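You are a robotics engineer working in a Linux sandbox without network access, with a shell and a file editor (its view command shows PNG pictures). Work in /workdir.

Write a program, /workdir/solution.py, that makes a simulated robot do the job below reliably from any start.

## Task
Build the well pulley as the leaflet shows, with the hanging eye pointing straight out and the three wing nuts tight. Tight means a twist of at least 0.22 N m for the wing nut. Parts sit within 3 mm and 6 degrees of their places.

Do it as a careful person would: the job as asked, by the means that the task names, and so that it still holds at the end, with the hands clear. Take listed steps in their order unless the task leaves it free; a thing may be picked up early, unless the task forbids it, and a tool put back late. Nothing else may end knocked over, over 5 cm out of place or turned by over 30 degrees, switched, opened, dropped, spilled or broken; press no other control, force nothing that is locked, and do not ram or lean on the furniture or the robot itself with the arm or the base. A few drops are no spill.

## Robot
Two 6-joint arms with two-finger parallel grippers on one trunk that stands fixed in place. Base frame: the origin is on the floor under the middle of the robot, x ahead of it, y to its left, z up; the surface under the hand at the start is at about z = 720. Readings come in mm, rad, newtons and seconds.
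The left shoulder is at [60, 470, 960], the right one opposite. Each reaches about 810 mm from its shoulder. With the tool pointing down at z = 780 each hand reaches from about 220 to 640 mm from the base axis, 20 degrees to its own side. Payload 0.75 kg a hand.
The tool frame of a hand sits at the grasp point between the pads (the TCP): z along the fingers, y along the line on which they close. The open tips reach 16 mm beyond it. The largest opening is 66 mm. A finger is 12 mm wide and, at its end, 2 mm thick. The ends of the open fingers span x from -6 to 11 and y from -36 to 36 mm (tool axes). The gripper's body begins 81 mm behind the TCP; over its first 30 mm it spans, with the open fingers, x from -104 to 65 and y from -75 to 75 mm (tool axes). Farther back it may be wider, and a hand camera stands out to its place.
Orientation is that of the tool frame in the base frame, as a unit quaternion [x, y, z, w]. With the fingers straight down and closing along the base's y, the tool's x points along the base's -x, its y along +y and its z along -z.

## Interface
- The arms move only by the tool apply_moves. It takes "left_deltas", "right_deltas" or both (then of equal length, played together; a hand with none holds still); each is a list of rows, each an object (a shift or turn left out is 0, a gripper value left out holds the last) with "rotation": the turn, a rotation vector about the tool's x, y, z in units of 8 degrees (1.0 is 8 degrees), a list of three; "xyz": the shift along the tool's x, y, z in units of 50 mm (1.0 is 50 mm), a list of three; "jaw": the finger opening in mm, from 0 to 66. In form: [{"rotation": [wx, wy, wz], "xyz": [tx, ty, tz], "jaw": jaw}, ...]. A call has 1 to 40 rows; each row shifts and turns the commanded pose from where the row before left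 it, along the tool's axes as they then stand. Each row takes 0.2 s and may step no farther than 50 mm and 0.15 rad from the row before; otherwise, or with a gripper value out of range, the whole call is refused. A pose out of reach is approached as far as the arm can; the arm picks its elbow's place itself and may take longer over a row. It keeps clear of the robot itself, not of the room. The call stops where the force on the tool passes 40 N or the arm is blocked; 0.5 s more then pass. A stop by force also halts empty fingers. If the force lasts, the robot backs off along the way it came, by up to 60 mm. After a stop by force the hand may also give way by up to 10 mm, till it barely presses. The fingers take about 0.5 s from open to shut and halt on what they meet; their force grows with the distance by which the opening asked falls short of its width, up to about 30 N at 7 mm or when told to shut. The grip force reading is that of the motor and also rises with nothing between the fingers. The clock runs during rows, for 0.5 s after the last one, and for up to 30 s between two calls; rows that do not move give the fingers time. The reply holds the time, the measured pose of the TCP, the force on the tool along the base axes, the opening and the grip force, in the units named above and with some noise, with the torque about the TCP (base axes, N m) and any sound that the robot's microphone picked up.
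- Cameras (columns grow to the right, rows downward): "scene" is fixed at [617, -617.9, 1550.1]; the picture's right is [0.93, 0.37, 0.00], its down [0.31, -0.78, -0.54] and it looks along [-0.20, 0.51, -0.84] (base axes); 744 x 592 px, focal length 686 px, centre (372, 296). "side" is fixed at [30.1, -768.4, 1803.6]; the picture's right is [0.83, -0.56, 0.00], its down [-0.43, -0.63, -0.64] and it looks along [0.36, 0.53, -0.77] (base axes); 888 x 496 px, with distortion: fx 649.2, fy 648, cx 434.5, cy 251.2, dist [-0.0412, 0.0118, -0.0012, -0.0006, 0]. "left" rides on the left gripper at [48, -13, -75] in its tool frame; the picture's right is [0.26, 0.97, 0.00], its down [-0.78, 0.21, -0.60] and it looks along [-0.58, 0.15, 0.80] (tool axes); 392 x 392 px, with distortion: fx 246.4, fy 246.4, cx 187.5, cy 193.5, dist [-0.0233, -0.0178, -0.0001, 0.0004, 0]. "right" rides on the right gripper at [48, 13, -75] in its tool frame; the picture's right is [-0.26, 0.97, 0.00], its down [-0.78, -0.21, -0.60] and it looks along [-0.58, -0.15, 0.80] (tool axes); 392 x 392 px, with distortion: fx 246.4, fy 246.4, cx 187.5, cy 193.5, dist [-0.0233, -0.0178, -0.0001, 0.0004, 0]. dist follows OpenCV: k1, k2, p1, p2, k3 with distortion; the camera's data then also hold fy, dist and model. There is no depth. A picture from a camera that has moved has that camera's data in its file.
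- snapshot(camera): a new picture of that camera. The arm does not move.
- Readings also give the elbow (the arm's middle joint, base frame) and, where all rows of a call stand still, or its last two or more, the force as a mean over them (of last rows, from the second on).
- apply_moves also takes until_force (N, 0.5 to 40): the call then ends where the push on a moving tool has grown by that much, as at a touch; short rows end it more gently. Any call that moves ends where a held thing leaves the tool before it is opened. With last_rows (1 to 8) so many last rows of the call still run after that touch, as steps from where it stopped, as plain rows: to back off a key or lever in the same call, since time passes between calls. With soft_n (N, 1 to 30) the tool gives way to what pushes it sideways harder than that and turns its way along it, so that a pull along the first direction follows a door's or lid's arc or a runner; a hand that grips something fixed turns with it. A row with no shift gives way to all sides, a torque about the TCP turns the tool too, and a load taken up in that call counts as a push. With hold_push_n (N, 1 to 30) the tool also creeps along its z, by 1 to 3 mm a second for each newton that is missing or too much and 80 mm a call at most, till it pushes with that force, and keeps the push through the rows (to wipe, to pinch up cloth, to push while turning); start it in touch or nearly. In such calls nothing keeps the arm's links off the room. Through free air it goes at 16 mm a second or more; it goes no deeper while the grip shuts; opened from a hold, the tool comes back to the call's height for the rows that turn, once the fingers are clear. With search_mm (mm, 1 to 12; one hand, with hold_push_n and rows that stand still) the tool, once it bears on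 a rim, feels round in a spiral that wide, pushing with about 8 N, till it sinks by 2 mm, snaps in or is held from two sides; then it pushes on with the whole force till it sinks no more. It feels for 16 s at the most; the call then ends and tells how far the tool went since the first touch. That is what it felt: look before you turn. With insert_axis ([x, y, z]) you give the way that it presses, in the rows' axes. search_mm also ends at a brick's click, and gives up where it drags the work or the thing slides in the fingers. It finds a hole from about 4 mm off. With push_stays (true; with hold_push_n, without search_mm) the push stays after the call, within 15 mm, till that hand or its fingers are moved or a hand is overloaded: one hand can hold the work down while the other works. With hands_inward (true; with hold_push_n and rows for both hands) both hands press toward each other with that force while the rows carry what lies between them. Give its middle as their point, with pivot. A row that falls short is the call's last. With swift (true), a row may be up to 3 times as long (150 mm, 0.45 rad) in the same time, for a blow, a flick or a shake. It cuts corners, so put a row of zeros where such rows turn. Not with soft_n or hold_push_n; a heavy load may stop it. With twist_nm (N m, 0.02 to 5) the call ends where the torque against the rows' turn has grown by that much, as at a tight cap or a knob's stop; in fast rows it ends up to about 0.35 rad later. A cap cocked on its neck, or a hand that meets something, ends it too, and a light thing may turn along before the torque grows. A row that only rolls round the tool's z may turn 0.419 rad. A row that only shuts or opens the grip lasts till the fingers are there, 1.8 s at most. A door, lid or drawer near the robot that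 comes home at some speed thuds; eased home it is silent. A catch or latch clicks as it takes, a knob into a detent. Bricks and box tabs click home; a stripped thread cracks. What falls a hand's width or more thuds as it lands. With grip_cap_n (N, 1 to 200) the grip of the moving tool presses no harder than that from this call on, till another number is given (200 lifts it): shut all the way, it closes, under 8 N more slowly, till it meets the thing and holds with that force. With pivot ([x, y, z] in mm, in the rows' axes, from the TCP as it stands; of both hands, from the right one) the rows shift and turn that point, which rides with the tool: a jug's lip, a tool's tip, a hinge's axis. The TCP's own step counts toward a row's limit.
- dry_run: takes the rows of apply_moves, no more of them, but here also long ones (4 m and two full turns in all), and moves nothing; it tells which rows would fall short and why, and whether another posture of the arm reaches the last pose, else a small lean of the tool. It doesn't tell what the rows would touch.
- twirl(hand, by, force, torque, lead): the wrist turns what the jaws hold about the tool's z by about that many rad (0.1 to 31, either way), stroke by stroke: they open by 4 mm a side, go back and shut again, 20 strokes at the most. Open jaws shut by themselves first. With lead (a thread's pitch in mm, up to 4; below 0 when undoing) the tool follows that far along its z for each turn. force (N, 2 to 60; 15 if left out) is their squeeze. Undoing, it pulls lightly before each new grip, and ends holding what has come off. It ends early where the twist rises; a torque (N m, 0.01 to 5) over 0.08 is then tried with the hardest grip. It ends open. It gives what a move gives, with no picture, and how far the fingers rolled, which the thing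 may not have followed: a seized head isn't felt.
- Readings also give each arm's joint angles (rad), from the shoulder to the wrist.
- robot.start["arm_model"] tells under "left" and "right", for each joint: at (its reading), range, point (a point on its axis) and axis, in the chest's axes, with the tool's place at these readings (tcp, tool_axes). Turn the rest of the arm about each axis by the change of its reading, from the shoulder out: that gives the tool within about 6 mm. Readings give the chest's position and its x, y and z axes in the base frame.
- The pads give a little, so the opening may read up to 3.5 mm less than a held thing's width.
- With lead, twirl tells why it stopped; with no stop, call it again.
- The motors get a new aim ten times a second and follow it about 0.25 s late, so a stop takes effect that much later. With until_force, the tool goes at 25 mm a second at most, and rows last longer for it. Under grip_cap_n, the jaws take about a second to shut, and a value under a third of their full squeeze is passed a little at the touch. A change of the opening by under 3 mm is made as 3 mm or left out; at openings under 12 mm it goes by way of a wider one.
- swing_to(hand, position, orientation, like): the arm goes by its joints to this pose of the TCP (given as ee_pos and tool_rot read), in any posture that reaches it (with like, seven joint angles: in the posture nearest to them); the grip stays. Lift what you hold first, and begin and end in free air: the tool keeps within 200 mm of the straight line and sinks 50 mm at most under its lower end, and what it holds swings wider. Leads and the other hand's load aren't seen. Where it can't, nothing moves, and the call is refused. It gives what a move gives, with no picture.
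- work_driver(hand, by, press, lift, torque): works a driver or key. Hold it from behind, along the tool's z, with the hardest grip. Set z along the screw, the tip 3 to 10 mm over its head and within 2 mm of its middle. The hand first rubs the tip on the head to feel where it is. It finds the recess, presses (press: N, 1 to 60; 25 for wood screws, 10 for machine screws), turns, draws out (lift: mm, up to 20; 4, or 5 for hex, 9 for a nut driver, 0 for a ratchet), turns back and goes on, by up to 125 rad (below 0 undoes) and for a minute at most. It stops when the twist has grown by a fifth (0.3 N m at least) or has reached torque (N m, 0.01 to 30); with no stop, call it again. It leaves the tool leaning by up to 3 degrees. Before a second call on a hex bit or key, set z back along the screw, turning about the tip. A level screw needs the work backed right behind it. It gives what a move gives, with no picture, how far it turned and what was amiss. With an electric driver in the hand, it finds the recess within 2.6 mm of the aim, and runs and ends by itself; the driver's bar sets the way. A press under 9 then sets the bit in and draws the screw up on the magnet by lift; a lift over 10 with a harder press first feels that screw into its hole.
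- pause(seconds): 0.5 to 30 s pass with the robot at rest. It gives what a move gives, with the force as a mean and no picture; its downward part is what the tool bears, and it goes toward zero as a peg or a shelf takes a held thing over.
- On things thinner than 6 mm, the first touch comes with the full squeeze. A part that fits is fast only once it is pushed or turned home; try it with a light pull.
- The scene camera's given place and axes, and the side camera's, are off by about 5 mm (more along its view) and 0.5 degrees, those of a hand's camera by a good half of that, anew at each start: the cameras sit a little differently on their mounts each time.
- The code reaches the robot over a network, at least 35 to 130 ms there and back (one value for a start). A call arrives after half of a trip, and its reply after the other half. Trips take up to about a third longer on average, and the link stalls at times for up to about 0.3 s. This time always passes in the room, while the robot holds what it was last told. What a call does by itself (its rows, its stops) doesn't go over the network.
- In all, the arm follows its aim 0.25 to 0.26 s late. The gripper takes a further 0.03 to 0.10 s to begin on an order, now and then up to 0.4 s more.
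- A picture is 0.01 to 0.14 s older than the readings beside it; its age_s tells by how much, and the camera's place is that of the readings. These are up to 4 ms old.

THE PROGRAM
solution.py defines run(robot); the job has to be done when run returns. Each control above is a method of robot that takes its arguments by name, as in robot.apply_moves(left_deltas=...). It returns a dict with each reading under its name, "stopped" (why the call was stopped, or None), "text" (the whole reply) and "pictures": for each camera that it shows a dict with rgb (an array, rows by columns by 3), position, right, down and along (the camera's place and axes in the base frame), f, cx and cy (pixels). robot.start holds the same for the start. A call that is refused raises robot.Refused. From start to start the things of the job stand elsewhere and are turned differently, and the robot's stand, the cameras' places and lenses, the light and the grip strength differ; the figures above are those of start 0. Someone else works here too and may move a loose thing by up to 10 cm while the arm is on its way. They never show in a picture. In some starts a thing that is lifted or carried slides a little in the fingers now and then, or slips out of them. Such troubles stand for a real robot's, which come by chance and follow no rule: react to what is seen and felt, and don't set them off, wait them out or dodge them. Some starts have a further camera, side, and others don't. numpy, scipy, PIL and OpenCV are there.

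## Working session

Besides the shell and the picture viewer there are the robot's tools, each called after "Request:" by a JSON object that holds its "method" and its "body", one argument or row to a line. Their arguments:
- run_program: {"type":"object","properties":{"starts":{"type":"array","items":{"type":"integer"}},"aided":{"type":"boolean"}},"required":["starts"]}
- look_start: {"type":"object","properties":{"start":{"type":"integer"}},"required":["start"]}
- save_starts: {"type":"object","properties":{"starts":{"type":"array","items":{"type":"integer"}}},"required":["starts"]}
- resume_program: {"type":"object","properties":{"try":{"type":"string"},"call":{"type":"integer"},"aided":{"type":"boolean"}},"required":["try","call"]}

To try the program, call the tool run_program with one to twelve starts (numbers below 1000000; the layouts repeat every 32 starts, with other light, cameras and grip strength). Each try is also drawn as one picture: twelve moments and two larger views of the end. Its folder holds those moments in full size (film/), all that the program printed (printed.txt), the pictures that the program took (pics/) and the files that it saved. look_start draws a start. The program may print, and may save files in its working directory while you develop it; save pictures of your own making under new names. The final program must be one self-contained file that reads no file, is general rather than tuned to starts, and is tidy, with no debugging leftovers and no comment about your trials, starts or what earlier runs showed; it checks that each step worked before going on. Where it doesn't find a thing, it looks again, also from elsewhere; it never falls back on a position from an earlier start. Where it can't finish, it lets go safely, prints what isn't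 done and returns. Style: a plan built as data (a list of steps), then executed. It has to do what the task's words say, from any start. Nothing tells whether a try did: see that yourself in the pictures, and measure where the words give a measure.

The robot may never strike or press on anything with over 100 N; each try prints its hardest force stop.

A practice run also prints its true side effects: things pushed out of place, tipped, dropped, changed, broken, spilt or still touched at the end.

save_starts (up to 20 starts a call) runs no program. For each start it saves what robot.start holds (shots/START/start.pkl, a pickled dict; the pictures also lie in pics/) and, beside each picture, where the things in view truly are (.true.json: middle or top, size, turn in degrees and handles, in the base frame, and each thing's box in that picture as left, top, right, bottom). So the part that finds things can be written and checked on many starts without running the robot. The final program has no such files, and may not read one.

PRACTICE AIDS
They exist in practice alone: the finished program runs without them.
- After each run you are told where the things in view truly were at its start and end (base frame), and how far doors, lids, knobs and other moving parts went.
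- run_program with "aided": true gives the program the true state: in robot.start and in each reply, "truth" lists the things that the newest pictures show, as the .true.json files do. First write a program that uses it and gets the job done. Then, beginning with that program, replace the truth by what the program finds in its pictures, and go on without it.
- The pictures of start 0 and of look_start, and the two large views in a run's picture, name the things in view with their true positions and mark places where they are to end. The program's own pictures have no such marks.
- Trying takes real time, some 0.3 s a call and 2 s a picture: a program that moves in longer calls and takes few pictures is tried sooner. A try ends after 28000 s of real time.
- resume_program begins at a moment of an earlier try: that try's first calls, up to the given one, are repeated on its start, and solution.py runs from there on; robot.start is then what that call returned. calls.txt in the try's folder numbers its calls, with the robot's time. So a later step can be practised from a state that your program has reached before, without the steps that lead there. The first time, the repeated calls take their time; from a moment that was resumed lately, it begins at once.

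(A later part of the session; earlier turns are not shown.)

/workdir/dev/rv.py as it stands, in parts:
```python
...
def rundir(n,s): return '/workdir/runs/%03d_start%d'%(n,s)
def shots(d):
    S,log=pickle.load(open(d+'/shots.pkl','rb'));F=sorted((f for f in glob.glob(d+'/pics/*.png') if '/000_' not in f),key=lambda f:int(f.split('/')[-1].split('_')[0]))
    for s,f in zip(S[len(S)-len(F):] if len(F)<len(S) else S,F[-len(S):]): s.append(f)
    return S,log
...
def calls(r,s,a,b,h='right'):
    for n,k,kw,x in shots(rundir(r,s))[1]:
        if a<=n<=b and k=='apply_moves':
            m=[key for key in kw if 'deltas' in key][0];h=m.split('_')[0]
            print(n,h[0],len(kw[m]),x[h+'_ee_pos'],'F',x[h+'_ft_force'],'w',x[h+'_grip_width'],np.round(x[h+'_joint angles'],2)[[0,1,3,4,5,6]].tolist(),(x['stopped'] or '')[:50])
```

```bash
cd /workdir; cat src/p3_vision.py
```

```text
# ------------------------------------------------------------------------------------------------------ pictures

BINS = 8


def ramp(value, none, full):
    return np.clip((value - none) / (full - none), 0, 1)


# How well a colour (lightness, warmth, redness) suits a material.
TINTS = {
    "wood": lambda light, warm, red: ramp(warm, 0.35, 0.55) * ramp(2 * red - warm, 0.35, 0.1),
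    "rubber": lambda light, warm, red: ramp(light, 1.42, 1.25) * ramp(warm, 0.3, 0.15),
    "red": lambda light, warm, red: ramp(2 * red - warm, 0.1, 0.35),
    "brass": lambda light, warm, red: ramp(warm, 0.8, 1.1) * ramp(warm - 2 * red, 0, 0.3),
    "black": lambda light, warm, red: ramp(light, 1.35, 1.05) * ramp(warm, 0.6, 0.4),
    "pale": lambda light, warm, red: ramp(light, 1.15, 1.4) * ramp(warm, 0.45, 0.25),
    "grey": lambda light, warm, red: ramp(light, 0.75, 0.95) * ramp(warm, 0.65, 0.4),
}


def camera_pose(picture):
    u, _, v = np.linalg.svd(np.array([picture["right"], picture["down"], picture["along"]], float).T)
    return Pose(vec(*picture["position"]), u @ v)


def sample(image, pixels, how=cv2.INTER_LINEAR):
    """The image's values at a rows x columns x 2 array of pixel positions; zero outside."""
    return cv2.remap(image, pixels.astype(np.float32), None, how)


class View:
    """A picture, with the state of the arms when it was taken."""

    def __init__(self, name, picture, joints, jaws):
        self.name, self.joints, self.jaws = name, joints, jaws
        self.pose = camera_pose(picture)
        self.f = vec(picture["f"], picture.get("fy", picture["f"]))
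        self.middle = vec(picture["cx"], picture["cy"]) - 0.5
        self.dist = vec(*picture.get("dist", np.zeros(5)))
        self.rgb = np.asarray(picture["rgb"])[..., :3]
        smooth = cv2.GaussianBlur(self.rgb.astype(np.float32), (0, 0), 0.8)
        logs = np.log(smooth + 14)
        # Lightness, warmth and redness; the last two hardly change in a shadow.
        self.colour = np.dstack([np.sqrt(smooth.mean(2) + 12) / 8, 1.2 * (logs[..., 0] - logs[..., 2]),
                                 1.2 * (logs[..., 0] - logs[..., 1])])
        self.free = np.zeros(self.rgb.shape[:2], np.uint8)
        self.free[2:-2, 2:-2] = 1
        self._ridges = None

    def pixels(self, points):
        local = self.pose.into(points)
        xy = local[..., :2] / np.maximum(local[..., 2:], 1e-2)
        r2 = np.minimum((xy * xy).sum(-1, keepdims=True), 1.6)
        k1, k2, p1, p2, k3 = self.dist
        slant = 2 * (xy @ vec(p2, p1))[..., None]
        return self.f * (xy * (1 + r2 * (k1 + r2 * (k2 + r2 * k3)) + slant) + r2 * vec(p2, p1)) + self.middle

    def gradients(self, points):
        """How column and row change with the place of each point: n x 2 x 3."""
        local = self.pose.into(points)
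        g = np.zeros((len(points), 2, 3))
        g[:, 0, 0] = g[:, 1, 1] = 1
        g[:, :, 2] = -local[:, :2] / local[:, 2:]
        return (g * self.f[:, None] / local[:, 2, None, None]) @ self.pose.R.T

    def shows(self, points):
        """Which points lie in the picture, and not behind the hand's own fingers."""
        u = np.rint(np.clip(self.pixels(points), 0, vec(*self.free.shape[::-1]) - 1)).astype(int)
        return (self.free[u[..., 1], u[..., 0]] > 0) & (self.pose.into(points)[..., 2] > 20)

    def ridges(self):
        """How strong an edge of each direction is at each pixel, from 0 to 1."""
        if self._ridges is None:
            gx, gy = (cv2.Sobel(self.colour, -1, *order, scale=1 / 8) for order in ((1, 0), (0, 1)))
            xx, xy, yy = (gx * gx).sum(2), (gx * gy).sum(2), (gy * gy).sum(2)
            total = xx + yy + 1e-9
            strength = np.clip((np.sqrt(total) - 0.012) / 0.05, 0, 1)
            self._ridges = np.array([
                strength * ((xx * c * c + 2 * xy * c * s + yy * s * s) / total) ** 3
                for c, s, _ in map(level, np.arange(BINS) * np.pi / BINS)], np.float32)
        return self._ridges

    def edge_support(self, pixels, normals):
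        """The strength of an edge with each normal at pixel positions (... x n x 2)."""
        height, width = self.free.shape
        bins = np.rint(np.arctan2(normals[:, 1], normals[:, 0]) * BINS / np.pi).astype(int) % BINS
        column = np.clip(pixels[..., 0] + 0.5, 0, width - 1).astype(int)
        row = np.clip(pixels[..., 1] + 0.5, 0, height - 1).astype(int)
        return self.ridges()[bins, row, column]

    def tint(self, material):
        return TINTS[material](*np.moveaxis(self.colour, 2, 0))

    def wood_edges(self, pixels, normals, reach):
        """How far along each outward normal the wood ends for good, and how clearly."""
        steps = np.arange(-reach - 8, reach + 8) + 0.5
        grid = pixels[:, None] + steps[:, None] * normals[:, None]
        wood, free = sample(self.tint("wood"), grid), sample(self.free, grid, 0) > 0
        means = np.lib.stride_tricks.sliding_window_view((wood - 0.5) * free, 8, 1).mean(2)
        beyond = np.cumsum((wood * free)[:, ::-1], 1)[:, ::-1]
        drops = means[:, :-8] - means[:, 8:] - 0.2 * np.c_[beyond[:, 16:], 0 * beyond[:, 0]]
        return drops.argmax(1) - reach, ramp(drops.max(1), 0.5, 0.75), np.zeros(len(pixels))

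    def nearest_edges(self, pixels, normals, reach):
        """How far along each normal the nearest clear edge lies, how clear it is, and its step in lightness."""
        steps = np.arange(-reach - 1, reach + 1.01, 0.5)
        grid = pixels[:, None] + steps[:, None] * normals[:, None]
        sideways = (normals[:, ::-1] * (-1, 1))[:, None]
        profile = sum(sample(self.colour, grid + k * sideways) for k in (-1, 0, 1)) / 3
        slopes = profile[:, 2:] - profile[:, :-2]
        size, steps = norm(slopes, axis=2), steps[1:-1]
        inner = size[:, 1:-1]
        peaks = (inner > size[:, 2:]) & (inner >= size[:, :-2]) & (sample(self.free, grid[:, 2:-2], 0) > 0)
        scores = peaks * np.sqrt(np.minimum(inner, 0.15)) * np.exp(-0.5 * (steps[1:-1] / (0.8 * reach)) ** 2)
        i, j = np.arange(len(pixels)), scores.argmax(1) + 1
        before, at, after = size[i, j - 1], size[i, j], size[i, j + 1]
        offsets = steps[j] + np.clip(0.25 * (before - after) / np.minimum(before - 2 * at + after, -1e-9), -0.5, 0.5)
        return offsets, np.clip((at - 0.015) / 0.05, 0, 1) * (scores.max(1) > 0), slopes[i, j, 0]


@dataclass
class Edges:
    """The outline of one thing in one picture."""
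    points: np.ndarray
    pixels: np.ndarray
    normals: np.ndarray
    gradients: np.ndarray
    outer: np.ndarray
    weights: np.ndarray


def edges_in(view, shape, pose, hiders=()):
    """The edges of a shape that a view should show; hiders are (shape, pose) pairs that may be in the way."""
    points, tangents, outward, lengths = shape.outline(pose.into(view.pose.p))
    points = pose.out(points)
    keep = view.shows(points)
    for other, where in hiders:
        if keep.any():
            keep[keep] = ~other.hides(where.into(points[keep]), where.into(view.pose.p), 0.6)
    points = points[keep]
    gradients = view.gradients(points)
    along = np.einsum("nij,nj->ni", gradients, tangents[keep] @ pose.R.T)
    normals = unit(along)[:, ::-1] * (-1, 1)
    side = np.einsum("ni,nij,nj->n", normals, gradients, outward[keep] @ pose.R.T)
    normals[side < 0] *= -1
    return Edges(points, view.pixels(points), normals, gradients, side != 0, norm(along, axis=1) * lengths[keep])


# --------------------------------------------------------------------------------------------------- the tracker

class Thing:
    """Something in the room. Its pose is kept in the axes of its holder: a hand, another thing or none."""

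    def __init__(self, kind, slot):
        self.kind, self.shape, self.slot = kind, SHAPES[kind], slot
        self.pose = None
        self.holder = None
        self.origin = None     # the pose from which it was last taken
        self.tries = 0
        self.support = 0.0     # the share of its outline that the last pictures bore out
        self.shown = 0.0       # the length of that outline in pixels


def twist_about_origin(centre):
    """Turns a shift and a turn about a centre into the same motion about the origin."""
    return np.block([[np.eye(3), skew(centre)], [np.zeros((3, 3)), np.eye(3)]])


class Tracker:
    """An iterated Kalman filter over the errors of the arms and the poses of the things."""

    CORRELATION = 25.0     # edge pixels that count as one measurement
    EDGE_NOISE = 0.4

    def __init__(self, arms, kinds):
        self.arms = arms
        width = len(Arm.SPREAD)
        self.arm_slots = {name: slice(i * width, (i + 1) * width) for i, name in enumerate(arms)}
        # Blur makes light areas look larger, by an amount of each camera's own.
        self.glow_slots = {name: 2 * width + i for i, name in enumerate(arms)}
        self.glow = dict.fromkeys(arms, 0.0)
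        first = 2 * width + 2
        self.things = [Thing(kind, slice(first + 6 * i, first + 6 * i + 6)) for i, kind in enumerate(kinds)]
        self.cov = np.diag(np.r_[Arm.SPREAD, Arm.SPREAD, 0.4, 0.4, np.ones(6 * len(kinds))] ** 2)

    def known(self):
        return [thing for thing in self.things if thing.pose is not None and getattr(thing.holder, "pose", 0) is not None]

    def pose_of(self, thing, joints):
        holder = thing.holder
        if holder is None:
            return thing.pose
        return (holder.true(joints[holder.name]) if isinstance(holder, Arm) else self.pose_of(holder, joints)) @ thing.pose

    def put(self, thing, pose, spread, holder=None, seen_by=None):
        """Starts a thing's estimate afresh; spread holds the doubts in its three shifts and three turns.

        A loose thing also shares the errors of the view that it was seen by.
        """
        thing.pose, thing.holder = pose, holder
        shared = np.zeros((6, len(self.cov)))
        if seen_by is not None:
            shared = twist_about_origin(-pose.out(thing.shape.centre)) @ self.aim(seen_by) * (vec(*spread) > 0.002)[:, None]
        self.cov[thing.slot, :] = shared @ self.cov
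        self.cov[:, thing.slot] = self.cov[thing.slot, :].T
        self.cov[thing.slot, thing.slot] = shared @ self.cov @ shared.T + np.diag(vec(*spread) ** 2)

    def state(self):
        return ([arm.errors.copy() for arm in self.arms.values()], dict(self.glow), self.cov.copy(),
                [(thing.pose, thing.support, thing.shown) for thing in self.things])

    def restore(self, state):
        errors, glow, cov, fits = state
        self.glow, self.cov = dict(glow), cov.copy()
        for arm, saved in zip(self.arms.values(), errors):
            arm.errors = saved.copy()
        for thing, fit in zip(self.things, fits):
            thing.pose, thing.support, thing.shown = fit

    def doubt(self, thing, spread):
        self.cov[thing.slot, thing.slot] += np.diag(vec(*spread) ** 2)

    def arm_moved(self, name, travel):
        """What was learnt about the arm's error at one place fades with the way that it has gone (mm)."""
        keep = np.exp(-travel / 80)
        first = self.arm_slots[name].start
        rest = slice(first + Arm.REST.start, first + Arm.REST.stop)
        self.arms[name].errors[Arm.REST] *= keep
        self.cov[rest, :] *= keep
        self.cov[:, rest] *= keep
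        self.cov[rest, rest] += np.diag(Arm.SPREAD[Arm.REST] ** 2) * (1 - keep * keep)

    def _tool_twists(self, name, q):
        tool, columns = self.arms[name].true(q, twists=True)
        twists = np.zeros((6, len(self.cov)))
        first = self.arm_slots[name].start
        twists[:, first:first + columns.shape[1]] = twist_about_origin(tool.p) @ columns
        return tool, twists

    def aim(self, view):
        """Puts a hand's view where its camera truly is; returns how that changes with the filter's state."""
        tool, twists = self._tool_twists(view.name, view.joints[view.name])
        view.pose = tool @ self.arms[view.name].true_mount()
        last = self.arm_slots[view.name].stop
        twists[:, last - 6:last] = twist_about_origin(view.pose.p) @ np.kron(np.eye(2), tool.R)
        return twists

    def _thing_twists(self, thing, joints):
        holder = thing.holder
        if holder is None:
            frame, twists = flat(Z * 0), np.zeros((6, len(self.cov)))
        elif isinstance(holder, Arm):
            frame, twists = self._tool_twists(holder.name, joints[holder.name])
        else:
            frame, twists = self._thing_twists(holder, joints)
        pose = frame @ thing.pose
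        twists[:, thing.slot] = twist_about_origin(pose.out(thing.shape.centre)) @ np.kron(np.eye(2), frame.R)
        return pose, twists

    def _apply(self, change):
        for name, arm in self.arms.items():
            arm.errors += change[self.arm_slots[name]]
            self.glow[name] += change[self.glow_slots[name]]
        for thing in self.known():
            twist = change[thing.slot]
            thing.pose = thing.pose.turned(rot(twist[3:]), thing.pose.out(thing.shape.centre)).shifted(twist[:3])

    def fingers(self, name, view):
        tool = self.arms[name].true(view.joints[name])
        return [(shape, tool.shifted(tool.R[:, 1] * side * view.jaws[name] / 2)) for side, shape in FINGERS.items()]

    def mask_fingers(self, view):
        self.aim(view)
        covered = np.zeros_like(view.free)
        for shape, pose in self.fingers(view.name, view):
            for solid in shape.solids:
                points = np.linspace(solid[:, None], solid[None], 9).reshape(-1, 3)
                points = pose.out(points)
                points = points[view.pose.into(points)[:, 2] > 4]
                if len(points):
                    outline = cv2.convexHull(np.clip(view.pixels(points), -3000, 3000).astype(np.int32))
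                    cv2.fillConvexPoly(covered, outline, 1)
        dark = cv2.morphologyEx((view.colour[..., 0] < 1.05).astype(np.uint8), cv2.MORPH_OPEN, np.ones((3, 3)))
        covered |= cv2.dilate(covered, np.ones((11, 11))) & dark
        view.free &= 1 - cv2.dilate(covered, np.ones((5, 5)))

    def hiders(self, view, but=None):
        pairs = [(thing.shape, self.pose_of(thing, view.joints)) for thing in self.known() if thing is not but]
        return pairs + [pair for name in self.arms if name != view.name for pair in self.fingers(name, view)]

    def _outlines(self, views, things):
        """For each view and thing: the edges, and how they move with the filter's state."""
        found = []
        for view in views:
            camera = self.aim(view)
            hiders = self.hiders(view)
            own = {id(thing): i for i, thing in enumerate(self.known())}
            for thing in things:
                pose, twists = self._thing_twists(thing, view.joints)
                centre = view.pose.into(pose.out(thing.shape.centre))
                if norm(centre) - thing.shape.radius > 380 or centre[2] + thing.shape.radius < 0.6 * norm(centre):
                    continue
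                others = [pair for i, pair in enumerate(hiders) if i != own[id(thing)]]
                edges = edges_in(view, thing.shape, pose, others)
                if edges.weights.sum() > 25:
                    found.append((view, thing, edges, twists - camera))
        return found

    @staticmethod
    def _pixel_twists(edges):
        """How each edge point moves in the picture with a motion about the origin: n x 2 x 6."""
        return np.concatenate([edges.gradients, cross(edges.points[:, None], edges.gradients)], axis=2)

    def _search(self, outlines):
        """The change of state that lays the outlines best on edges, along the three most doubtful directions."""
        values, vectors = np.linalg.eigh(self.cov)
        root = vectors * np.sqrt(np.maximum(values, 0))
        picked = [np.arange(len(edges.points))[::1 + len(edges.points) // 90] for _, _, edges, _ in outlines]
        moves = [self._pixel_twists(edges)[i] @ (twists @ root) for (_, _, edges, twists), i in zip(outlines, picked)]
        across = np.vstack([np.einsum("ni,nik->nk", edges.normals[i], move)
                            for (_, _, edges, _), i, move in zip(outlines, picked, moves)])
        squares, directions = np.linalg.eigh(across.T @ across / len(across))
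        sizes, directions = np.sqrt(np.abs(squares[::-1])), directions.T[::-1]
        if sizes[0] < 0.9:
            return np.zeros(len(root)), sizes[0]
        counts = np.clip(np.ceil(sizes[:3] * 2.8 / 1.2), 0, (16, 14, 6)).astype(int)
        grid = np.stack(np.meshgrid(*[np.linspace(-2.8, 2.8, 2 * n + 1) * (n > 0) for n in counts]), -1).reshape(-1, 3)
        grid = grid[norm(grid, axis=1) < 3.3]
        scores = np.zeros(len(grid))
        for (view, _, edges, _), i, move in zip(outlines, picked, moves):
            pixels = edges.pixels[i] + np.einsum("nik,gk->gni", move @ directions[:3].T, grid)
            scores += view.edge_support(pixels, edges.normals[i]).mean(1) * np.sqrt(edges.weights.sum())
        best = grid[np.argmax(scores * np.exp(-0.01 * (grid ** 2).sum(1)))]
        return root @ (best @ directions[:3]), sizes[0]

    def _measure(self, outlines, reach):
        """The measured offsets of the outlines' points, with their weights and how they depend on the state."""
        rows = []
        for view, thing, edges, twists in outlines:
            if reach > 8:
                offsets, clarity, lighter = view.wood_edges(edges.pixels, edges.normals, reach)
                clarity *= edges.outer
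            else:
                offsets, clarity, lighter = view.nearest_edges(edges.pixels, edges.normals, reach)
            weights = edges.weights / self.CORRELATION / self.EDGE_NOISE ** 2
            pairs = cKDTree(edges.pixels).query_pairs(3.5, output_type="ndarray")
            apart = np.abs(((edges.pixels[pairs[:, 0]] - edges.pixels[pairs[:, 1]]) * edges.normals[pairs[:, 0]]).sum(1))
            weights[np.unique(pairs[apart > 1.2])] *= 0.25
            glow = -np.clip(lighter / 0.12, -1, 1)
            columns = np.c_[np.einsum("ni,nik->nk", edges.normals, self._pixel_twists(edges)), glow]
            states = np.vstack([twists, np.eye(1, len(self.cov), self.glow_slots[view.name])])
            rows.append((thing, offsets - glow * self.glow[view.name], clarity, weights, columns, states, edges))
        return rows

    def update(self, views, things=None, rough=False):
        """Fits things (all known ones, unless named) to pictures. One that the pictures don't bear out is left.

        A rough fit, of the boards alone, may begin far off and goes by their colour at first.
        """
        things = [thing for thing in (self.known() if things is None else things) if thing.kind != "leaflet"]
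        for thing in things:
            thing.support = thing.shown = 0.0
        while things:
            saved = self.state()
            self.cov = self._fit(views, things, rough)
            doubted = [thing for thing in things if thing.shown > 0 and thing.support < 0.3]
            if not doubted:
                break
            verdicts = [(thing.support, thing.shown) for thing in doubted]
            self.restore(saved)
            for thing, verdict in zip(doubted, verdicts):
                thing.support, thing.shown = verdict
            things = [thing for thing in things if thing not in doubted]
        for view in views:
            self.aim(view)

    def _fit(self, views, things, rough):
        outlines = self._outlines(views, things)
        if not outlines:
            return self.cov
        total, doubt = (np.zeros(len(self.cov)), 5) if rough else self._search(outlines)
        self._apply(total)
        for reach in [45, 30, 20, 12] * rough + [8, 6] * bool(doubt > 6) + [5, 4] * bool(doubt > 2) + [3, 2, 2]:
            rows = self._measure(self._outlines(views, things), reach)
            change = np.zeros(len(total))
            for _ in range(4):
                information, pull = np.zeros_like(self.cov), np.zeros(len(total))
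                for _, offsets, clarity, weights, columns, states, _ in rows:
                    misfit = (offsets - columns @ (states @ change)) / (0.4 * reach)
                    weighted = columns.T * (weights * clarity / (1 + misfit ** 2) ** 2 * (2 / reach) ** 2)
                    information += states.T @ (weighted @ columns) @ states
                    pull += states.T @ (weighted @ offsets)
                cov = np.linalg.solve(np.eye(len(total)) + self.cov @ information, self.cov)
                change = cov @ (pull + information @ total) - total
            self._apply(change)
            total = total + change
        for thing in things:
            fits = [(edges.weights, clarity * (np.abs(offsets - columns @ (states @ change)) < 1.2))
                    for owner, offsets, clarity, _, columns, states, edges in rows if owner is thing]
            thing.shown = sum(lengths.sum() for lengths, _ in fits)
            thing.support = sum(lengths @ good for lengths, good in fits) / max(thing.shown, 1)
        return (cov + cov.T) / 2
```

```bash
cd /workdir; cat src/p6_finding.py
```

```text
# ------------------------------------------------------------------------------------------------------- finding

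@dataclass(frozen=True)
class Looks:
    """A part's material, and how it comes to rest: turns about its x and y and the period of its yaw, in degrees."""
    tint: str
    rests: tuple


LOOKS = {
    "studded strap": Looks("pale", ((0, 0, 180),)),
    "drilled strap": Looks("pale", ((0, 0, 180),)),
    "wheel": Looks("red", ((0, 0, 90), (12, 0, 360))),
    "eye": Looks("black", ((0, 5, 360), (0, 19, 360), (90, -15, 360))),
    "washer": Looks("pale", ((0, 0, 1),)),
    "bush": Looks("brass", ((0, 0, 1), (90, 0, 180))),
    "sleeve": Looks("black", ((0, 0, 1), (90, 0, 180))),
    "nut": Looks("grey", ((0, 0, 180), (85, 0, 360), (117, 0, 360), (170, 0, 360))),
}
GROUNDS = {"mat": "rubber", "parts board": "wood", "wheel board": "wood"}
# The red wheels on the leaflet: across it, up along it, half width and half height.
PRINTED_WHEELS = [(152, 239, 28, 18), (-152, 120, 33, 19), (-59, 133, 25, 18), (43, 130, 24, 18), (146, 125, 23, 13),
                  (-112, 52, 34, 24), (87, 76, 26, 10), (87, 28, 26, 10)]


def turns(vectors):
    """The rotation matrices of many rotation vectors."""
    angles = norm(vectors, axis=1)[:, None, None]
    K = cross(np.eye(3), unit(vectors)[:, None])
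    return np.eye(3) + np.sin(angles) * K + (1 - np.cos(angles)) * K @ K


def spread_directions(count):
    heights = 1 - (2 * np.arange(count) + 1) / count
    return np.array([level(2.39996 * i) * np.sqrt(1 - h * h) + Z * h for i, h in enumerate(heights)])


def climb(judge, pose, centre, steps, rounds=7):
    """Improves a pose by trying ever smaller changes to it; judge scores a stack of poses."""
    random = np.random.default_rng(0)
    for shrink in 0.75 ** np.arange(rounds):
        twists = random.normal(size=(120, 6)) * vec(*steps) * shrink
        R = turns(twists[:, 3:]) @ pose.R
        scores = judge(Pose(pose.out(centre) + twists[:, :3] - R @ centre, R))
        twist = twists[np.argsort(scores)[-10:]].mean(0)
        pose = pose.turned(rot(twist[3:]), pose.out(centre)).shifted(twist[:3])
    return pose


class Overhead(View):
    """A view as if its camera had looked straight down. Its layers hold the evidence for edges and materials."""

    HEIGHT = TABLE + 10

    def __init__(self, view, cell, corner, size):
        eye = view.pose.p
        rise = eye[2] - self.HEIGHT
        xs, ys = (corner[i] + cell * np.arange(size[i]) for i in (0, 1))
        ground = np.dstack([*np.meshgrid(xs, ys[::-1]), np.full(size[::-1], self.HEIGHT)])
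        super().__init__(view.name, {
            "rgb": sample(view.rgb, view.pixels(ground)), "position": eye, "right": X, "down": -Y, "along": -Z,
            "f": rise / cell, "cx": (eye[0] - xs[0]) / cell + 0.5, "cy": (ys[-1] - eye[1]) / cell + 0.5}, None, None)
        slant = norm(ground - eye, axis=2) / rise
        self.free &= view.shows(ground) & (slant < 1.9)
        self.weight = cv2.erode(self.free, np.ones((3, 3))) * np.minimum(1, 1.6 / slant ** 2)
        self.tints = {material: self.tint(material) for material in TINTS}
        clutter = cv2.blur(self.ridges().mean(0), (15, 15))
        coded = np.clip(self.colour * 80 + 40, 0, 255).astype(np.uint8)
        stands_out = ramp(norm(coded - cv2.medianBlur(coded, int(30 / cell) * 2 + 1).astype(np.float32), axis=2), 6, 14)
        materials = [tint * (1 if material == "pale" else stands_out) - 0.6 for material, tint in self.tints.items()]
        self.layers = np.rint(100 * self.weight * np.array([*(self.ridges() - 0.15 - clutter), *materials])).astype(np.int8)
        self._ridges = self.colour = None

    def cover(self, shape, pose):
        """Takes away the evidence that a known thing accounts for."""
        covered = np.zeros_like(self.free)
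        for solid in shape.solids:
            corners = pose.out(solid)
            corners[:, 2] = np.minimum(corners[:, 2], self.pose.p[2] - 20)
            cv2.fillConvexPoly(covered, cv2.convexHull(np.rint(self.pixels(corners)).astype(np.int32)), 1)
        covered = cv2.dilate(covered, np.ones((3, 3))) > 0
        self.layers[:, covered] = -12 * self.weight[covered]
        for tint in self.tints.values():
            tint[covered] = 0

    def pixels(self, points):
        offsets = points - self.pose.p
        return offsets[..., :2] * (self.f * (-1, 1)) / offsets[..., 2:] + self.middle


class Sketch:
    """A part's outline from all sides, as a fixed number of points, and some points inside it."""

    SIDES = spread_directions(400)
    POINTS = 56

    def __init__(self, kind):
        self.shape, self.looks = SHAPES[kind], LOOKS[kind]
        self.outlines = np.full((len(self.SIDES), 2, self.POINTS, 3), np.nan)
        inside = np.random.default_rng(0).uniform(self.shape.corners.min(0), self.shape.corners.max(0), (4000, 3))
        self.core = inside[(self.shape.distance(inside) < -1.2) & (norm(inside[:, :2], axis=1) > 6)][:20]
        self.rests = [rot(Z * yaw) @ rot(Y * pitch * DEG) @ rot(X * tilt * DEG) for tilt, pitch, period in self.looks.rests
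                      for yaw in np.arange(0, period * DEG, 4 / self.shape.radius)]
        leans = [rot(vec(x, y, 0) * DEG) for x in (-18, 0, 18) for y in (-18, 0, 18)] if self.shape.radius < 50 else [np.eye(3)]
        self.leanings = [rest @ lean for rest in self.rests for lean in leans]

    def resting(self, turns, levels):
        """The poses, with the centre over the origin, in which the part's lowest point has these heights."""
        R = np.array(turns)
        lowest = (R[:, 2] @ (self.shape.corners - self.shape.centre).T).min(1)
        return Pose(np.vstack([np.outer(TABLE + height - lowest, Z) - R @ self.shape.centre for height in levels]),
                    np.tile(R, (len(levels), 1, 1)))

    def _outlines_from(self, sides):
        for side in np.unique(sides[np.isnan(self.outlines[sides, 0, 0, 0])]):
            points, tangents, outward, lengths = self.shape.outline(self.shape.centre + 300 * self.SIDES[side])
            shares = np.cumsum(lengths * norm(cross(tangents, self.SIDES[side]), axis=1) * (1 + outward.any(1)))
            picked = np.searchsorted(shares, (np.arange(self.POINTS) + 0.5) / self.POINTS * shares[-1])
            self.outlines[side] = points[picked], points[picked] + tangents[picked]
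        return self.outlines[sides]

    def cells(self, overhead, poses):
        """The layer, row and column at which each point of the sketch lies, for a stack of poses."""
        sights = overhead.pose.p - poses.p - poses.R @ self.shape.centre
        outlines = self._outlines_from((np.einsum("kj,kji->ki", sights, poses.R) @ self.SIDES.T).argmax(1))
        onward = poses.R.transpose(0, 2, 1)
        pixels, ahead = (overhead.pixels(outlines[:, i] @ onward + poses.p[:, None]) for i in (0, 1))
        along = ahead - pixels
        bins = np.rint(np.arctan2(along[..., 0], -along[..., 1]) * BINS / np.pi).astype(int) % BINS
        pixels = np.rint(np.hstack([pixels, overhead.pixels(self.core @ onward + poses.p[:, None])])).astype(int)
        tint = np.full((len(bins), len(self.core)), BINS + list(TINTS).index(self.looks.tint))
        return np.hstack([bins, tint]), pixels[..., 1], pixels[..., 0]


SKETCHES = {kind: Sketch(kind) for kind in LOOKS}


@dataclass
class Sighting:
    """A pose at which pictures seem to show a part, and how clearly they do."""
    pose: Pose
    merit: float


class Search:
    """A search of some views over a rectangle of the table, from corner low to corner high."""

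    TILE = 32

    def __init__(self, views, low, high, cell, margin=130):
        self.cell, self.low = cell, vec(*low[:2])
        self.tiles = np.ceil((vec(*high[:2]) - self.low) / cell / self.TILE).astype(int)
        self.margin = int(margin / cell)
        self.size = self.tiles * self.TILE + 2 * self.margin
        self.overheads = [Overhead(view, cell, self.low - self.margin * cell, self.size) for view in views]
        self.taken = []

    def cover(self, shape, pose):
        self.taken.append((shape, pose))
        for overhead in self.overheads:
            overhead.cover(shape, pose)

    def ground(self, column, row):
        return np.r_[self.low + self.cell * (vec(column, self.size[1] - 1 - row) - self.margin), 0]

    def find_ground(self, kind, low_y, high_y):
        """The likeliest pose of the mat or a board between two values of y, and how well the pictures bear it out."""
        tint, size = GROUNDS[kind], np.ptp(SHAPES[kind].corners, axis=0)[:2]
        weights = sum(overhead.weight for overhead in self.overheads)
        gap = cv2.getStructuringElement(cv2.MORPH_ELLIPSE, (int(30 / self.cell) * 2 + 1,) * 2)
        shares = sum(overhead.weight * (cv2.morphologyEx(overhead.tints[tint], cv2.MORPH_CLOSE, gap) - 0.5)
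                     for overhead in self.overheads) / (weights + 0.3)
        steps = np.arange(-int(norm(size) / 2 / self.cell) - 8, int(norm(size) / 2 / self.cell) + 9) * self.cell
        offsets = np.dstack(np.meshgrid(steps, -steps))
        ys = self.ground(0, 0)[1] - self.cell * np.arange(self.size[1])[:, None]
        found = []
        for yaw in np.arange(-135, -44, 3) * DEG:
            beyond = (np.abs(offsets @ rot(Z * yaw)[:2, :2]) - size / 2).max(2)
            kernel = np.where(np.abs(beyond) < 20, -np.sign(beyond), 0.2 * (beyond < 0))
            scores = cv2.filter2D(shares, -1, kernel / np.abs(kernel).sum(), borderType=cv2.BORDER_CONSTANT)
            scores *= (ys > low_y) & (ys < high_y)
            row, column = np.unravel_index(scores.argmax(), scores.shape)
            found.append(Sighting(flat(self.ground(column, row) + Z * TABLE, yaw), 2 * scores[row, column]))
        return max(found, key=lambda sighting: sighting.merit)

    def _lookup(self, sketch, poses):
        """The summed evidence for each of a stack of poses, and the number of pictures that show it."""
        evidence, witnesses = np.zeros((2, len(poses.p)))
        for overhead in self.overheads:
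            layers, rows, columns = sketch.cells(overhead, poses)
            rows, columns = np.clip(rows, 0, self.size[1] - 1), np.clip(columns, 0, self.size[0] - 1)
            evidence += overhead.layers[layers, rows, columns].mean(1) / 100
            witnesses += overhead.weight[rows, columns].mean(1)
        return evidence, witnesses

    def _sweep(self, sketch, poses):
        """For each tile the best of some poses, at the best place in it, with its evidence."""
        half, found = self.TILE // 2, []
        witnesses = cv2.blur(sum(overhead.weight for overhead in self.overheads), (int(sketch.shape.radius / self.cell),) * 2)
        for i, j in np.ndindex(*self.tiles):
            column, row = self.margin + vec(i, j).astype(int) * self.TILE + half
            placed = poses.shifted(self.ground(column, row))
            scores = np.zeros((len(poses.p), self.TILE, self.TILE), np.int32)
            for overhead in self.overheads:
                if overhead.weight[row - half:row + half, column - half:column + half].mean() > 0.1:
                    windows = np.lib.stride_tricks.sliding_window_view(overhead.layers, (self.TILE,) * 2, (1, 2))
                    layers, rows, columns = sketch.cells(overhead, placed)
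                    rows, columns = (np.clip(index - half, 0, limit - 1)
                                     for index, limit in zip((rows, columns), windows.shape[1:]))
                    for point in range(0, layers.shape[1], 8):
                        some = np.s_[:, point:point + 8]
                        scores += windows[layers[some], rows[some], columns[some]].sum(1, dtype=np.int16)
            scores = scores / (1 + witnesses[row - half:row + half, column - half:column + half])
            for top, left in ((0, 0), (0, half), (half, 0), (half, half)):
                quarter = scores[:, top:top + half, left:left + half]
                k, r, c = np.unravel_index(quarter.argmax(), quarter.shape)
                found.append((quarter[k, r, c], placed[k].shifted(vec(left + c - half, half - top - r, 0) * self.cell)))
        return [pose for _, pose in sorted(found, key=lambda each: -each[0])]

    def refine(self, kind, pose):
        sketch = SKETCHES[kind]
        steps = vec(1.2, 1.2, 1.8, *[2 / sketch.shape.radius] * 3) * max(self.cell, 1)
        pose = climb(lambda poses: self._lookup(sketch, poses)[0], pose, sketch.shape.centre, steps)
        # A straight edge or a plain patch bears out a shifted pose as well; a part doesn't.
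        shifted = pose.shifted(np.array([Z * 0] + [level(a) * 0.35 * sketch.shape.radius for a in np.arange(24) * 15 * DEG]))
        evidence, witnesses = self._lookup(sketch, Pose(shifted.p, np.tile(pose.R, (25, 1, 1))))
        return Sighting(pose, (evidence[0] - 0.6 * max(evidence[1:].max(), 0)) / (witnesses[0] + 1))

    def sightings(self, kind, count, levels, leaning=False):
        """The likeliest poses of a kind of part with its lowest point about so high over the table, best first."""
        sketch, found = SKETCHES[kind], []
        for pose in self._sweep(sketch, sketch.resting(sketch.leanings if leaning else sketch.rests, levels))[:6 * count]:
            if len(found) < count and not overlaps(kind, pose, self.taken + [(sketch.shape, each.pose) for each in found]):
                found.append(self.refine(kind, pose))
        return sorted(found, key=lambda sighting: -sighting.merit)


def overlaps(kind, pose, pairs):
    """Whether a part at a pose would take up the place of one of some (shape, pose) pairs."""
    own, core = SHAPES[kind], pose.out(SKETCHES[kind].core)
    return any((shape.distance(where.into(core)) < 1.5).mean() > 0.3
               or shape is own and norm((where.out(own.centre) - pose.out(own.centre))[:2]) < 0.6 * min(own.radius, 25)
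               for shape, where in pairs)


def find_leaflet(views):
    """The pose of the leaflet, from the red wheels printed on it, and how well the pictures bear it out."""
    rings = [(u + scale * a * np.cos(turn), w + scale * b * np.sin(turn), sign) for scale, sign in ((0.65, 1), (1.7, -1))
             for u, w, a, b in PRINTED_WHEELS for turn in np.arange(6) * np.pi / 3]
    across, up, signs = np.array(rings).T
    points = np.outer(across, X) + np.outer(up, vec(0, np.sin(30 * DEG), np.cos(30 * DEG)))
    reds = [cv2.GaussianBlur(view.tint("red") * view.free, (0, 0), 2) for view in views]

    def judge(poses):
        placed = points @ poses.R.transpose(0, 2, 1) + poses.p[:, None]
        return sum(sample(red, view.pixels(placed)) @ signs for view, red in zip(views, reds)) * 2 / len(points)

    poses = stack([flat((x, y, TABLE), yaw * DEG) for x in range(480, 760, 10) for y in range(-230, 260, 12)
                   for yaw in range(-110, -60, 10)])
    pose = climb(judge, poses[judge(poses).argmax()], Z * 0, (8, 8, 0, 0, 0, 0.07), 10)
    return Sighting(pose, judge(pose[None])[0])
```

```bash
cd /workdir; grep -v "lowered left -\?0\.[0-6]" runs/021_start21/log.txt | cut -c1-170 | head -70; ls runs/021_start21
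```

```text
[0|0]  raster 0
[26|12]  look_over
[37|17]    studded strap [460 -26 752] y-90 t0 s0.82 TRUE[465 -25 753] y-90 t0
[37|17]    drilled strap [424 328 740] y1 t1 s0.00 TRUE[430 329 739] y0 t0
[37|17]    wheel [421 183 743] y24 t2 s0.00 TRUE[426 184 742] y115 t1
[37|17]    eye [ 474 -319  746] y-88 t5 s0.00 TRUE[ 480 -319  745] y-90 t5
[37|17]    washer [ 404 -348  742] y-7 t0 s0.00 TRUE[ 410 -348  739] y-90 t0
[37|17]    washer [ 404 -290  742] y-9 t0 s0.00 TRUE[ 410 -290  739] y-90 t0
[37|17]    bush [ 498 -192  736] y3 t0 s0.00 TRUE[ 504 -192  733] y145 t0
[37|17]    sleeve [ 412 -209  747] y-7 t0 s0.00 TRUE[ 418 -208  747] y124 t0
[37|17]    nut [ 337 -232  744] y90 t0 s0.00 TRUE[ 343 -232  739] y-90 t0
[37|17]    nut [ 455 -401  728] y46 t115 s0.00 TRUE[ 462 -401  726] y44 t117
[37|17]    nut [ 364 -355  737] y84 t118 s0.00 TRUE[ 370 -356  735] y85 t117
[37|17] Done: find the kit. t99 cpu34
[41|19]  inspect studded strap [460 -26 752] y-90 t0 s0.91 TRUE[465 -25 753] y-90 t0
[41|19]  plan 351 0.1s right cost 0.14 w8 tilt 12 rise 0.0
[62|23]  took w7.3 studded strap [459 -27 772] y-91 t1 s0.93 TRUE[465 -25 772] y-91 t1
[73|24]   lowered left 1.9 F9
[73|24]  let go studded strap [402 -50 752] y-90 t0 s0.94 TRUE[407 -50 753] y-90 t0 F9 handtilt 10
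[79|26]  inspect studded strap [401 -51 753] y-90 t0 s0.87 TRUE[407 -50 753] y-90 t0
[79|26] Done: lay the studded strap on the mat. t176 cpu35
[83|28]  inspect washer [ 403 -291  740] y-1 t1 s0.84 TRUE[ 410 -290  739] y-90 t0
[83|28]  plan 24 0.9s right cost 0.23 w28 tilt 1 rise 0.0
[99|32]  took w26.0 washer [ 404 -289  786] y-76 t2 s0.82 TRUE[ 411 -289  785] y-90 t1
[100|32] TROUBLE  the right hand stopped: stopped in row 26 (right hand): the held thing left the tool; the commanded pose is now the measured one t215 cpu38
[100|32]  recover
[109|36]  inspect washer [ 403 -349  740] y-11 t0 s0.89 TRUE[ 410 -348  739] y-90 t0
[109|36]  plan 24 1.4s right cost 1.80 w28 tilt 36 rise 0.0
[121|40]  took w26.3 washer [ 403 -350  784] y-101 t1 s0.86 TRUE[ 410 -349  782] y-90 t0
[149|43]  let go washer [402 -52 737] y-121 t0 s0.84 TRUE[407 -50 736] y-109 t1 F4 handtilt 36
[152|44]  measure True [ 0.2 -0.1  4. ] y-30 t0.0 s0.82 TRUE[407 -49 731] y-108 t0
[152|44] Done: put a washer on the middle stud. t298 cpu43
[156|46]  inspect bush [ 497 -194  735] y-5 t0 s0.68 TRUE[ 504 -192  733] y145 t0
[156|46]  plan 24 0.7s None
[156|46]  plan 720 0.0s right cost 0.00 w16 tilt 0 rise 0.0
[156|46]  plan 720 0.0s None
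[172|50]   hold moved 3.7 mm 1 deg s0.96 w14.8
[172|50]  took w14.8 bush [ 498 -195  774] y-34 t1 s0.96 TRUE[ 503 -194  777] y145 t1
[180|51]  let go bush [ 444 -260  741] y-120 t0 s1.00 TRUE[ 450 -258  743] y59 t1 F3 handtilt 1
[186|53]  inspect bush [ 444 -259  742] y-6 t0 s0.83 TRUE[ 450 -258  742] y59 t0
[186|53]  plan 24 0.7s None
[186|53]  plan 720 0.0s right cost 0.00 w16 tilt 0 rise 0.0
[186|53]  plan 720 0.0s None
[204|57]  took w14.6 bush [ 443 -259  785] y-97 t0 s0.96 TRUE[ 449 -259  787] y60 t1
[211|58]  let go bush [ 478 -132  737] y-90 t0 s0.81 TRUE[ 483 -130  739] y72 t1 F2 handtilt 0
[217|60]  inspect bush [ 476 -132  740] y8 t0 s0.83 TRUE[ 483 -130  738] y72 t0
[217|60]  plan 24 0.5s None
[217|60]  plan 744 0.1s right cost 0.00 w16 tilt 0 rise 0.0
[217|60]  plan 744 0.0s None
[236|64]   hold moved 2.1 mm 1 deg s0.89 w14.8
[236|64]  took w14.8 bush [ 478 -130  781] y-82 t1 s0.89 TRUE[ 483 -129  782] y72 t0
[238|65]   hold moved 2.3 mm 4 deg s1.00 w14.8
[245|65]   lowered left 2.9 F13
[245|65]  let go bush [ 500 -131  739] y-45 t0 s1.00 TRUE[ 506 -130  739] y110 t3 F13 handtilt 3
[251|67]  inspect bush [ 499 -132  740] y-6 t0 s0.79 TRUE[ 506 -130  738] y110 t0
[251|67]  plan 24 0.5s None
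[251|67]  plan 744 0.0s right cost 0.00 w16 tilt 0 rise 0.0
[251|67]  plan 744 0.0s None
[272|71]   hold moved 3.4 mm 1 deg s0.96 w14.6
[272|71]  took w14.6 bush [ 497 -135  779] y-141 t1 s0.96 TRUE[ 504 -132  781] y111 t0
[281|72]  let go bush [ 478 -132  737] y-120 t0 s0.91 TRUE[ 484 -130  739] y133 t1 F3 handtilt 1
[283|72] TROUBLE  no grip takes the bush to its stud t497 cpu52
[283|72]  recover
[292|76]  inspect bush [ 477 -132  740] y-0 t0 s0.77 TRUE[ 484 -130  738] y133 t0
[292|76]  plan 24 0.6s None
[292|76]  plan 768 0.0s right cost 0.00 w16 tilt 0 rise 0.0
[292|76]  plan 768 0.0s None
[305|80]  took w14.8 bush [ 476 -134  783] y-75 t1 s0.82 TRUE[ 483 -131  781] y133 t1
[313|81]   lowered left 2.5 F12
[313|81]  let go bush [ 445 -259  743] y-0 t0 s0.95 TRUE[ 451 -258  743] y-152 t1 F12 handtilt 2
calls.txt
film
film.png
log.txt
pics
printed.txt
shots.pkl
solution.py
```

```bash
cd /workdir; cat > tmp/q.py <<'E'
from rv import *
d=rundir(21,21);S,L=shots(d)
for k,p in S[45][1]: print(k,p.out(SHAPES[k].centre),round(p.tilt/DEG))
for n,k,kw,x in L:
    if n in (100,101,104,156) and 'truth' in x: print(n,[(t['name'],t['centre'],t['tilt']) for t in x['truth'] if 'washer' in t['name']])
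calls(21,21,97,103)
E
cd dev; PYTHONPATH=/workdir/dev python3 ../tmp/q.py
```

```text
Traceback (most recent call last):
  File "/workdir/dev/../tmp/q.py", line 1, in <module>
    from rv import *
  File "/workdir/dev/rv.py", line 2, in <module>
    from harness import *
  File "/workdir/dev/harness.py", line 3, in <module>
    import core
  File "/workdir/tmp/core.py", line 13, in <module>
    import cv2
ModuleNotFoundError: No module named 'cv2'
```

```bash
cd /workdir; grep -v "lowered left -\?0\.[0-6]" runs/021_start4/log.txt | cut -c1-220 | sed -n 14,50p; echo; grep -v "lowered left -\?0\.[0-6]" runs/021_start12/log.txt | cut -c1-220 | sed -n 1,90p
```

```text
[37|17] Done: find the kit. t100 cpu32
[41|19]  inspect studded strap [557 -34 753] y-91 t0 s0.89 TRUE[554 -31 753] y-90 t0
[41|19]  plan 351 0.1s right cost 0.75 w8 tilt 24 rise 0.0
[60|23]  took w7.7 studded strap [558 -34 771] y-90 t1 s0.98 TRUE[554 -31 772] y-90 t1
[61|23] TROUBLE  the right hand stopped: stopped in row 5 (right hand): the force on the tool passed its limit at 40 N (the readings are from after the stop); the commanded pose is now the measured one t147 cpu33
[61|23]  recover
[62|23] TROUBLE  the right hand stopped: stopped in row 11 (right hand): the arm was blocked; the commanded pose is now the measured one t150 cpu33
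[62|23]  recover
[63|23] TROUBLE  the right hand stopped: stopped in row 11 (right hand): the arm was blocked; the commanded pose is now the measured one t153 cpu33
[63|23]  recover
[65|23] TROUBLE  the right hand stopped: stopped in row 7 (right hand): the force on the tool passed its limit at 40 N (the readings are from after the stop); the commanded pose is now the measured one t158 cpu33
[65|23]  inspect studded strap None
[65|23]  look_over
[75|27] TROUBLE  row 1 steps farther than a row can; nothing moved t190 cpu34
[75|27]  recover
[75|27]  raster 1
[75|27] TROUBLE  row 1 steps farther than a row can; nothing moved t190 cpu34
[75|27]  recover
[75|27]  raster 1
[75|27] TROUBLE  row 1 steps farther than a row can; nothing moved t190 cpu34
[75|27]  recover
[75|27]  raster 1
[75|27] TROUBLE  row 1 steps farther than a row can; nothing moved t190 cpu34
[75|27]  recover
[75|27]  raster 1
[75|27] TROUBLE  row 1 steps farther than a row can; nothing moved t190 cpu34
[75|27]  recover
[75|27]  raster 1
[75|27] TROUBLE  row 1 steps farther than a row can; nothing moved t190 cpu34
[75|27]  recover
[76|27] TROUBLE  row 1 steps farther than a row can; nothing moved t199 cpu34
[77|27] TROUBLE  row 1 steps farther than a row can; nothing moved t202 cpu34
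[78|27] TROUBLE  row 1 steps farther than a row can; nothing moved t204 cpu35
[78|27] Not done: lay the studded strap on the mat; put a washer on the middle stud; put the bush on the middle stud; put the wheel on the bush; put the second washer on the middle stud; put the sleeve on one end stud; p

[0|0]  raster 0
[26|12]  look_over
[37|17]    studded strap [514  78 752] y-90 t0 s0.00 TRUE[515  75 753] y-90 t0
[37|17]    drilled strap [460 434 738] y1 t2 s0.00 TRUE[465 430 739] y0 t0
[37|17]    wheel [483 248 742] y12 t8 s0.00 TRUE[486 244 741] y-78 t7
[37|17]    eye [ 529 -215  746] y-89 t6 s0.00 TRUE[ 530 -219  745] y-90 t5
[37|17]    washer [ 460 -245  741] y-6 t0 s0.00 TRUE[ 460 -248  739] y-90 t0
[37|17]    washer [ 460 -187  741] y-6 t0 s0.00 TRUE[ 460 -190  739] y-90 t0
[37|17]    bush [508 -76 730] y2 t90 s0.00 TRUE[510 -79 728] y3 t90
[37|17]    sleeve [ 341 -209  727] y89 t82 s0.00 TRUE[ 340 -211  728] y-94 t90
[37|17]    nut [443 -47 722] y137 t115 s0.00 TRUE[ 415 -128  735] y-64 t117
[37|17]    nut [ 393 -245  742] y90 t0 s0.00 TRUE[ 393 -248  739] y-90 t0
[37|17]    nut [ 414 -125  738] y-65 t122 s0.00 TRUE[ 415 -128  735] y-64 t117
[37|17] Done: find the kit. t97 cpu34
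[42|19]  inspect studded strap [512  79 752] y-90 t0 s0.87 TRUE[515  75 753] y-90 t0
[42|19]  plan 351 0.1s left cost 0.14 w8 tilt 12 rise 0.0
[61|23]  took w7.6 studded strap [511  80 767] y-89 t0 s0.91 TRUE[513  76 767] y-90 t0
[76|24]  let go studded strap [472  37 752] y-83 t0 s0.87 TRUE[474  34 753] y-84 t0 F8 handtilt 12
[83|26]  inspect studded strap [471  38 753] y-83 t0 s0.86 TRUE[474  34 753] y-84 t0
[83|26] Done: lay the studded strap on the mat. t191 cpu36
[87|28]  inspect washer [ 459 -245  741] y6 t1 s0.91 TRUE[ 460 -248  739] y-90 t0
[87|28]  plan 24 0.2s right cost 0.94 w28 tilt 24 rise 0.0
[105|32]  took w26.8 washer [ 457 -246  784] y-115 t1 s0.75 TRUE[ 458 -249  783] y-90 t0
[119|34]   lowered left -1.0 F2 [ 0.3 -0.  48. ] y45 t0.1 s0.90
[127|35]   lowered left 31.9 F7 [-1.1  1.9 41.9] y45 t0.9 s0.87
[127|35]  let go washer [474  39 768] y-39 t1 s0.87 TRUE[475  36 768] y-14 t0 F7 handtilt 25
[130|36]  measure True [ 0.6 -0.2  3.7] y45 t0.2 s0.70 TRUE[475  35 731] y-14 t0
[130|36] Done: put a washer on the middle stud. t254 cpu39
[135|38]  inspect bush [509 -76 729] y3 t88 s0.65 TRUE[510 -79 728] y3 t90
[135|38]  plan 24 0.4s right cost 2.98 w16 tilt 28 rise 0.0
[153|42]   hold moved 1.2 mm 8 deg s0.85 w14.4
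[153|42]  took w14.4 bush [510 -76 769] y-175 t80 s0.85 TRUE[512 -79 770] y2 t90
[155|43]   hold moved 2.6 mm 1 deg s0.88 w14.4
[169|44]   lowered left 8.4 F9 [-1.4  2.  57.4] y-0 t0.6 s0.91
[182|46]   lowered left 8.3 F8 [-2.   3.5 57.3] y0 t1.1 s0.91
[195|48]   lowered left 8.2 F8 [ 0.   2.3 57.2] y0 t0.8 s0.95
[212|50]   lowered left 8.6 F9 [-1.8  2.  57.6] y-0 t0.9 s0.96
[223|52]   lowered left 8.7 F9 [-1.9  2.1 57.7] y-0 t0.9 s0.98
[233|54]   lowered left 8.5 F8 [-0.9  2.8 57.5] y0 t0.7 s0.95
[247|56]   lowered left 8.7 F9 [-2.5  2.6 57.7] y0 t0.8 s0.86
[260|58]   lowered left 8.6 F9 [-1.3  2.6 57.6] y0 t1.0 s0.96
[272|60]   lowered left 8.2 F9 [-2.5  4.1 57.2] y0 t0.9 s0.91
[284|62]   lowered left 8.7 F9 [-2.5 -0.2 57.7] y0 t0.8 s0.77
[311|65]   lowered left 39.4 F9 [ 1.5  5.1 47.4] y0 t0.7 s0.89
[311|65]  let go bush [478  38 786] y-84 t1 s0.89 TRUE[476  35 785] y80 t170 F9 handtilt 52
[314|66]  measure True [-0.1  0.1  8.1] y0 t0.1 s0.85 TRUE[473  35 746] y52 t180
[314|66] Done: put the bush on the middle stud. t433 cpu45
[320|68]  inspect wheel [481 247 742] y12 t7 s0.81 TRUE[486 244 741] y-78 t7
[320|68]  plan 24 0.1s left cost 0.09 w30 tilt 6 rise 0.0
[340|72]  took w28.8 wheel [480 249 784] y103 t8 s0.75 TRUE[485 246 783] y-78 t7
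[371|76]   lowered left 6.2 F6 [ 2.6  1.2 35.2] y-150 t0.6 s0.77
[385|79]   hold moved 1.1 mm 7 deg s0.78 w28.8
[401|79]  let go wheel [471  36 746] y126 t1 s0.78 TRUE[473  32 746] y-56 t1 F5 handtilt 21
[404|80]  measure True [0.3 0.5 8.2] y-152 t1.3 s0.73 TRUE[473  32 746] y-56 t0
[404|80] Done: put the wheel on the bush. t549 cpu53
[409|82]  inspect washer [ 458 -186  740] y-10 t0 s0.83 TRUE[ 460 -190  739] y-90 t0
[409|82]  plan 24 0.3s right cost 0.85 w28 tilt 24 rise 0.0
[424|86]  took w26.4 washer [ 459 -184  787] y-100 t1 s0.86 TRUE[ 460 -188  785] y-89 t0
[433|88]   lowered left 6.8 F10 [-0.7  1.2 55.8] y45 t0.1 s0.91
[448|90]   lowered left -0.9 F2 [-0.5  0.5 48.1] y45 t0.2 s0.92
[451|91]  let go washer [471  36 767] y-39 t0 s1.00 TRUE[473  33 766] y-28 t1 F2 handtilt 24
[454|92]  measure True [-0.1 -0.1 35.2] y45 t0.1 s0.88 TRUE[473  33 762] y-28 t0
[454|92] Done: put the second washer on the middle stud. t620 cpu56
[458|94]  inspect sleeve [ 339 -208  729] y87 t91 s0.87 TRUE[ 340 -211  728] y-94 t90
[458|94]  plan 24 0.5s right cost 3.25 w16 tilt 35 rise 0.0
[474|96]   lowered left 267.8 F-5
[474|96] TROUBLE  the fingers met something on their way to the sleeve t653 cpu58
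[474|96]  recover
[484|100]  inspect sleeve [ 339 -209  729] y87 t91 s0.91 TRUE[ 340 -211  728] y-94 t90
[484|100]  plan 24 0.7s right cost 4.13 w16 tilt 42 rise 0.9
[496|102]   lowered left 1.6 F24
[501|102]   lowered left 2.7 F25
[505|104]   hold moved 1.7 mm 3 deg s0.88 w14.8
[505|104]  took w14.8 sleeve [ 345 -201  778] y-88 t93 s0.88 TRUE[ 346 -204  777] y-85 t93
[526|107] TROUBLE  the studded strap is not where it was seen t747 cpu62
[526|107]  recover
[541|108]   lowered left 24.6 F2
[541|108]  let go sleeve [557 -34 756] y-22 t89 s0.95 TRUE[558 -37 756] y-15 t94 F2 handtilt 38
[561|115]  inspect sleeve None
[561|115]  look_over
[573|118] TROUBLE  the left hand stopped: stopped in row 9 (left hand): the arm was blocked (hand on the other arm); the commanded pose is now the measured one t868 cpu66
[573|118]  recover
[581|120]  raster 1
[585|121] TROUBLE  row 7 steps farther than a row can; nothing moved t902 cpu67
[585|121]  recover
[586|121] TROUBLE  row 7 steps farther than a row can; nothing moved t905 cpu67
[586|121]  recover
[592|123]  raster 1
[592|123] TROUBLE  row 4 steps farther than a row can; nothing moved t917 cpu68
[592|123]  recover
```

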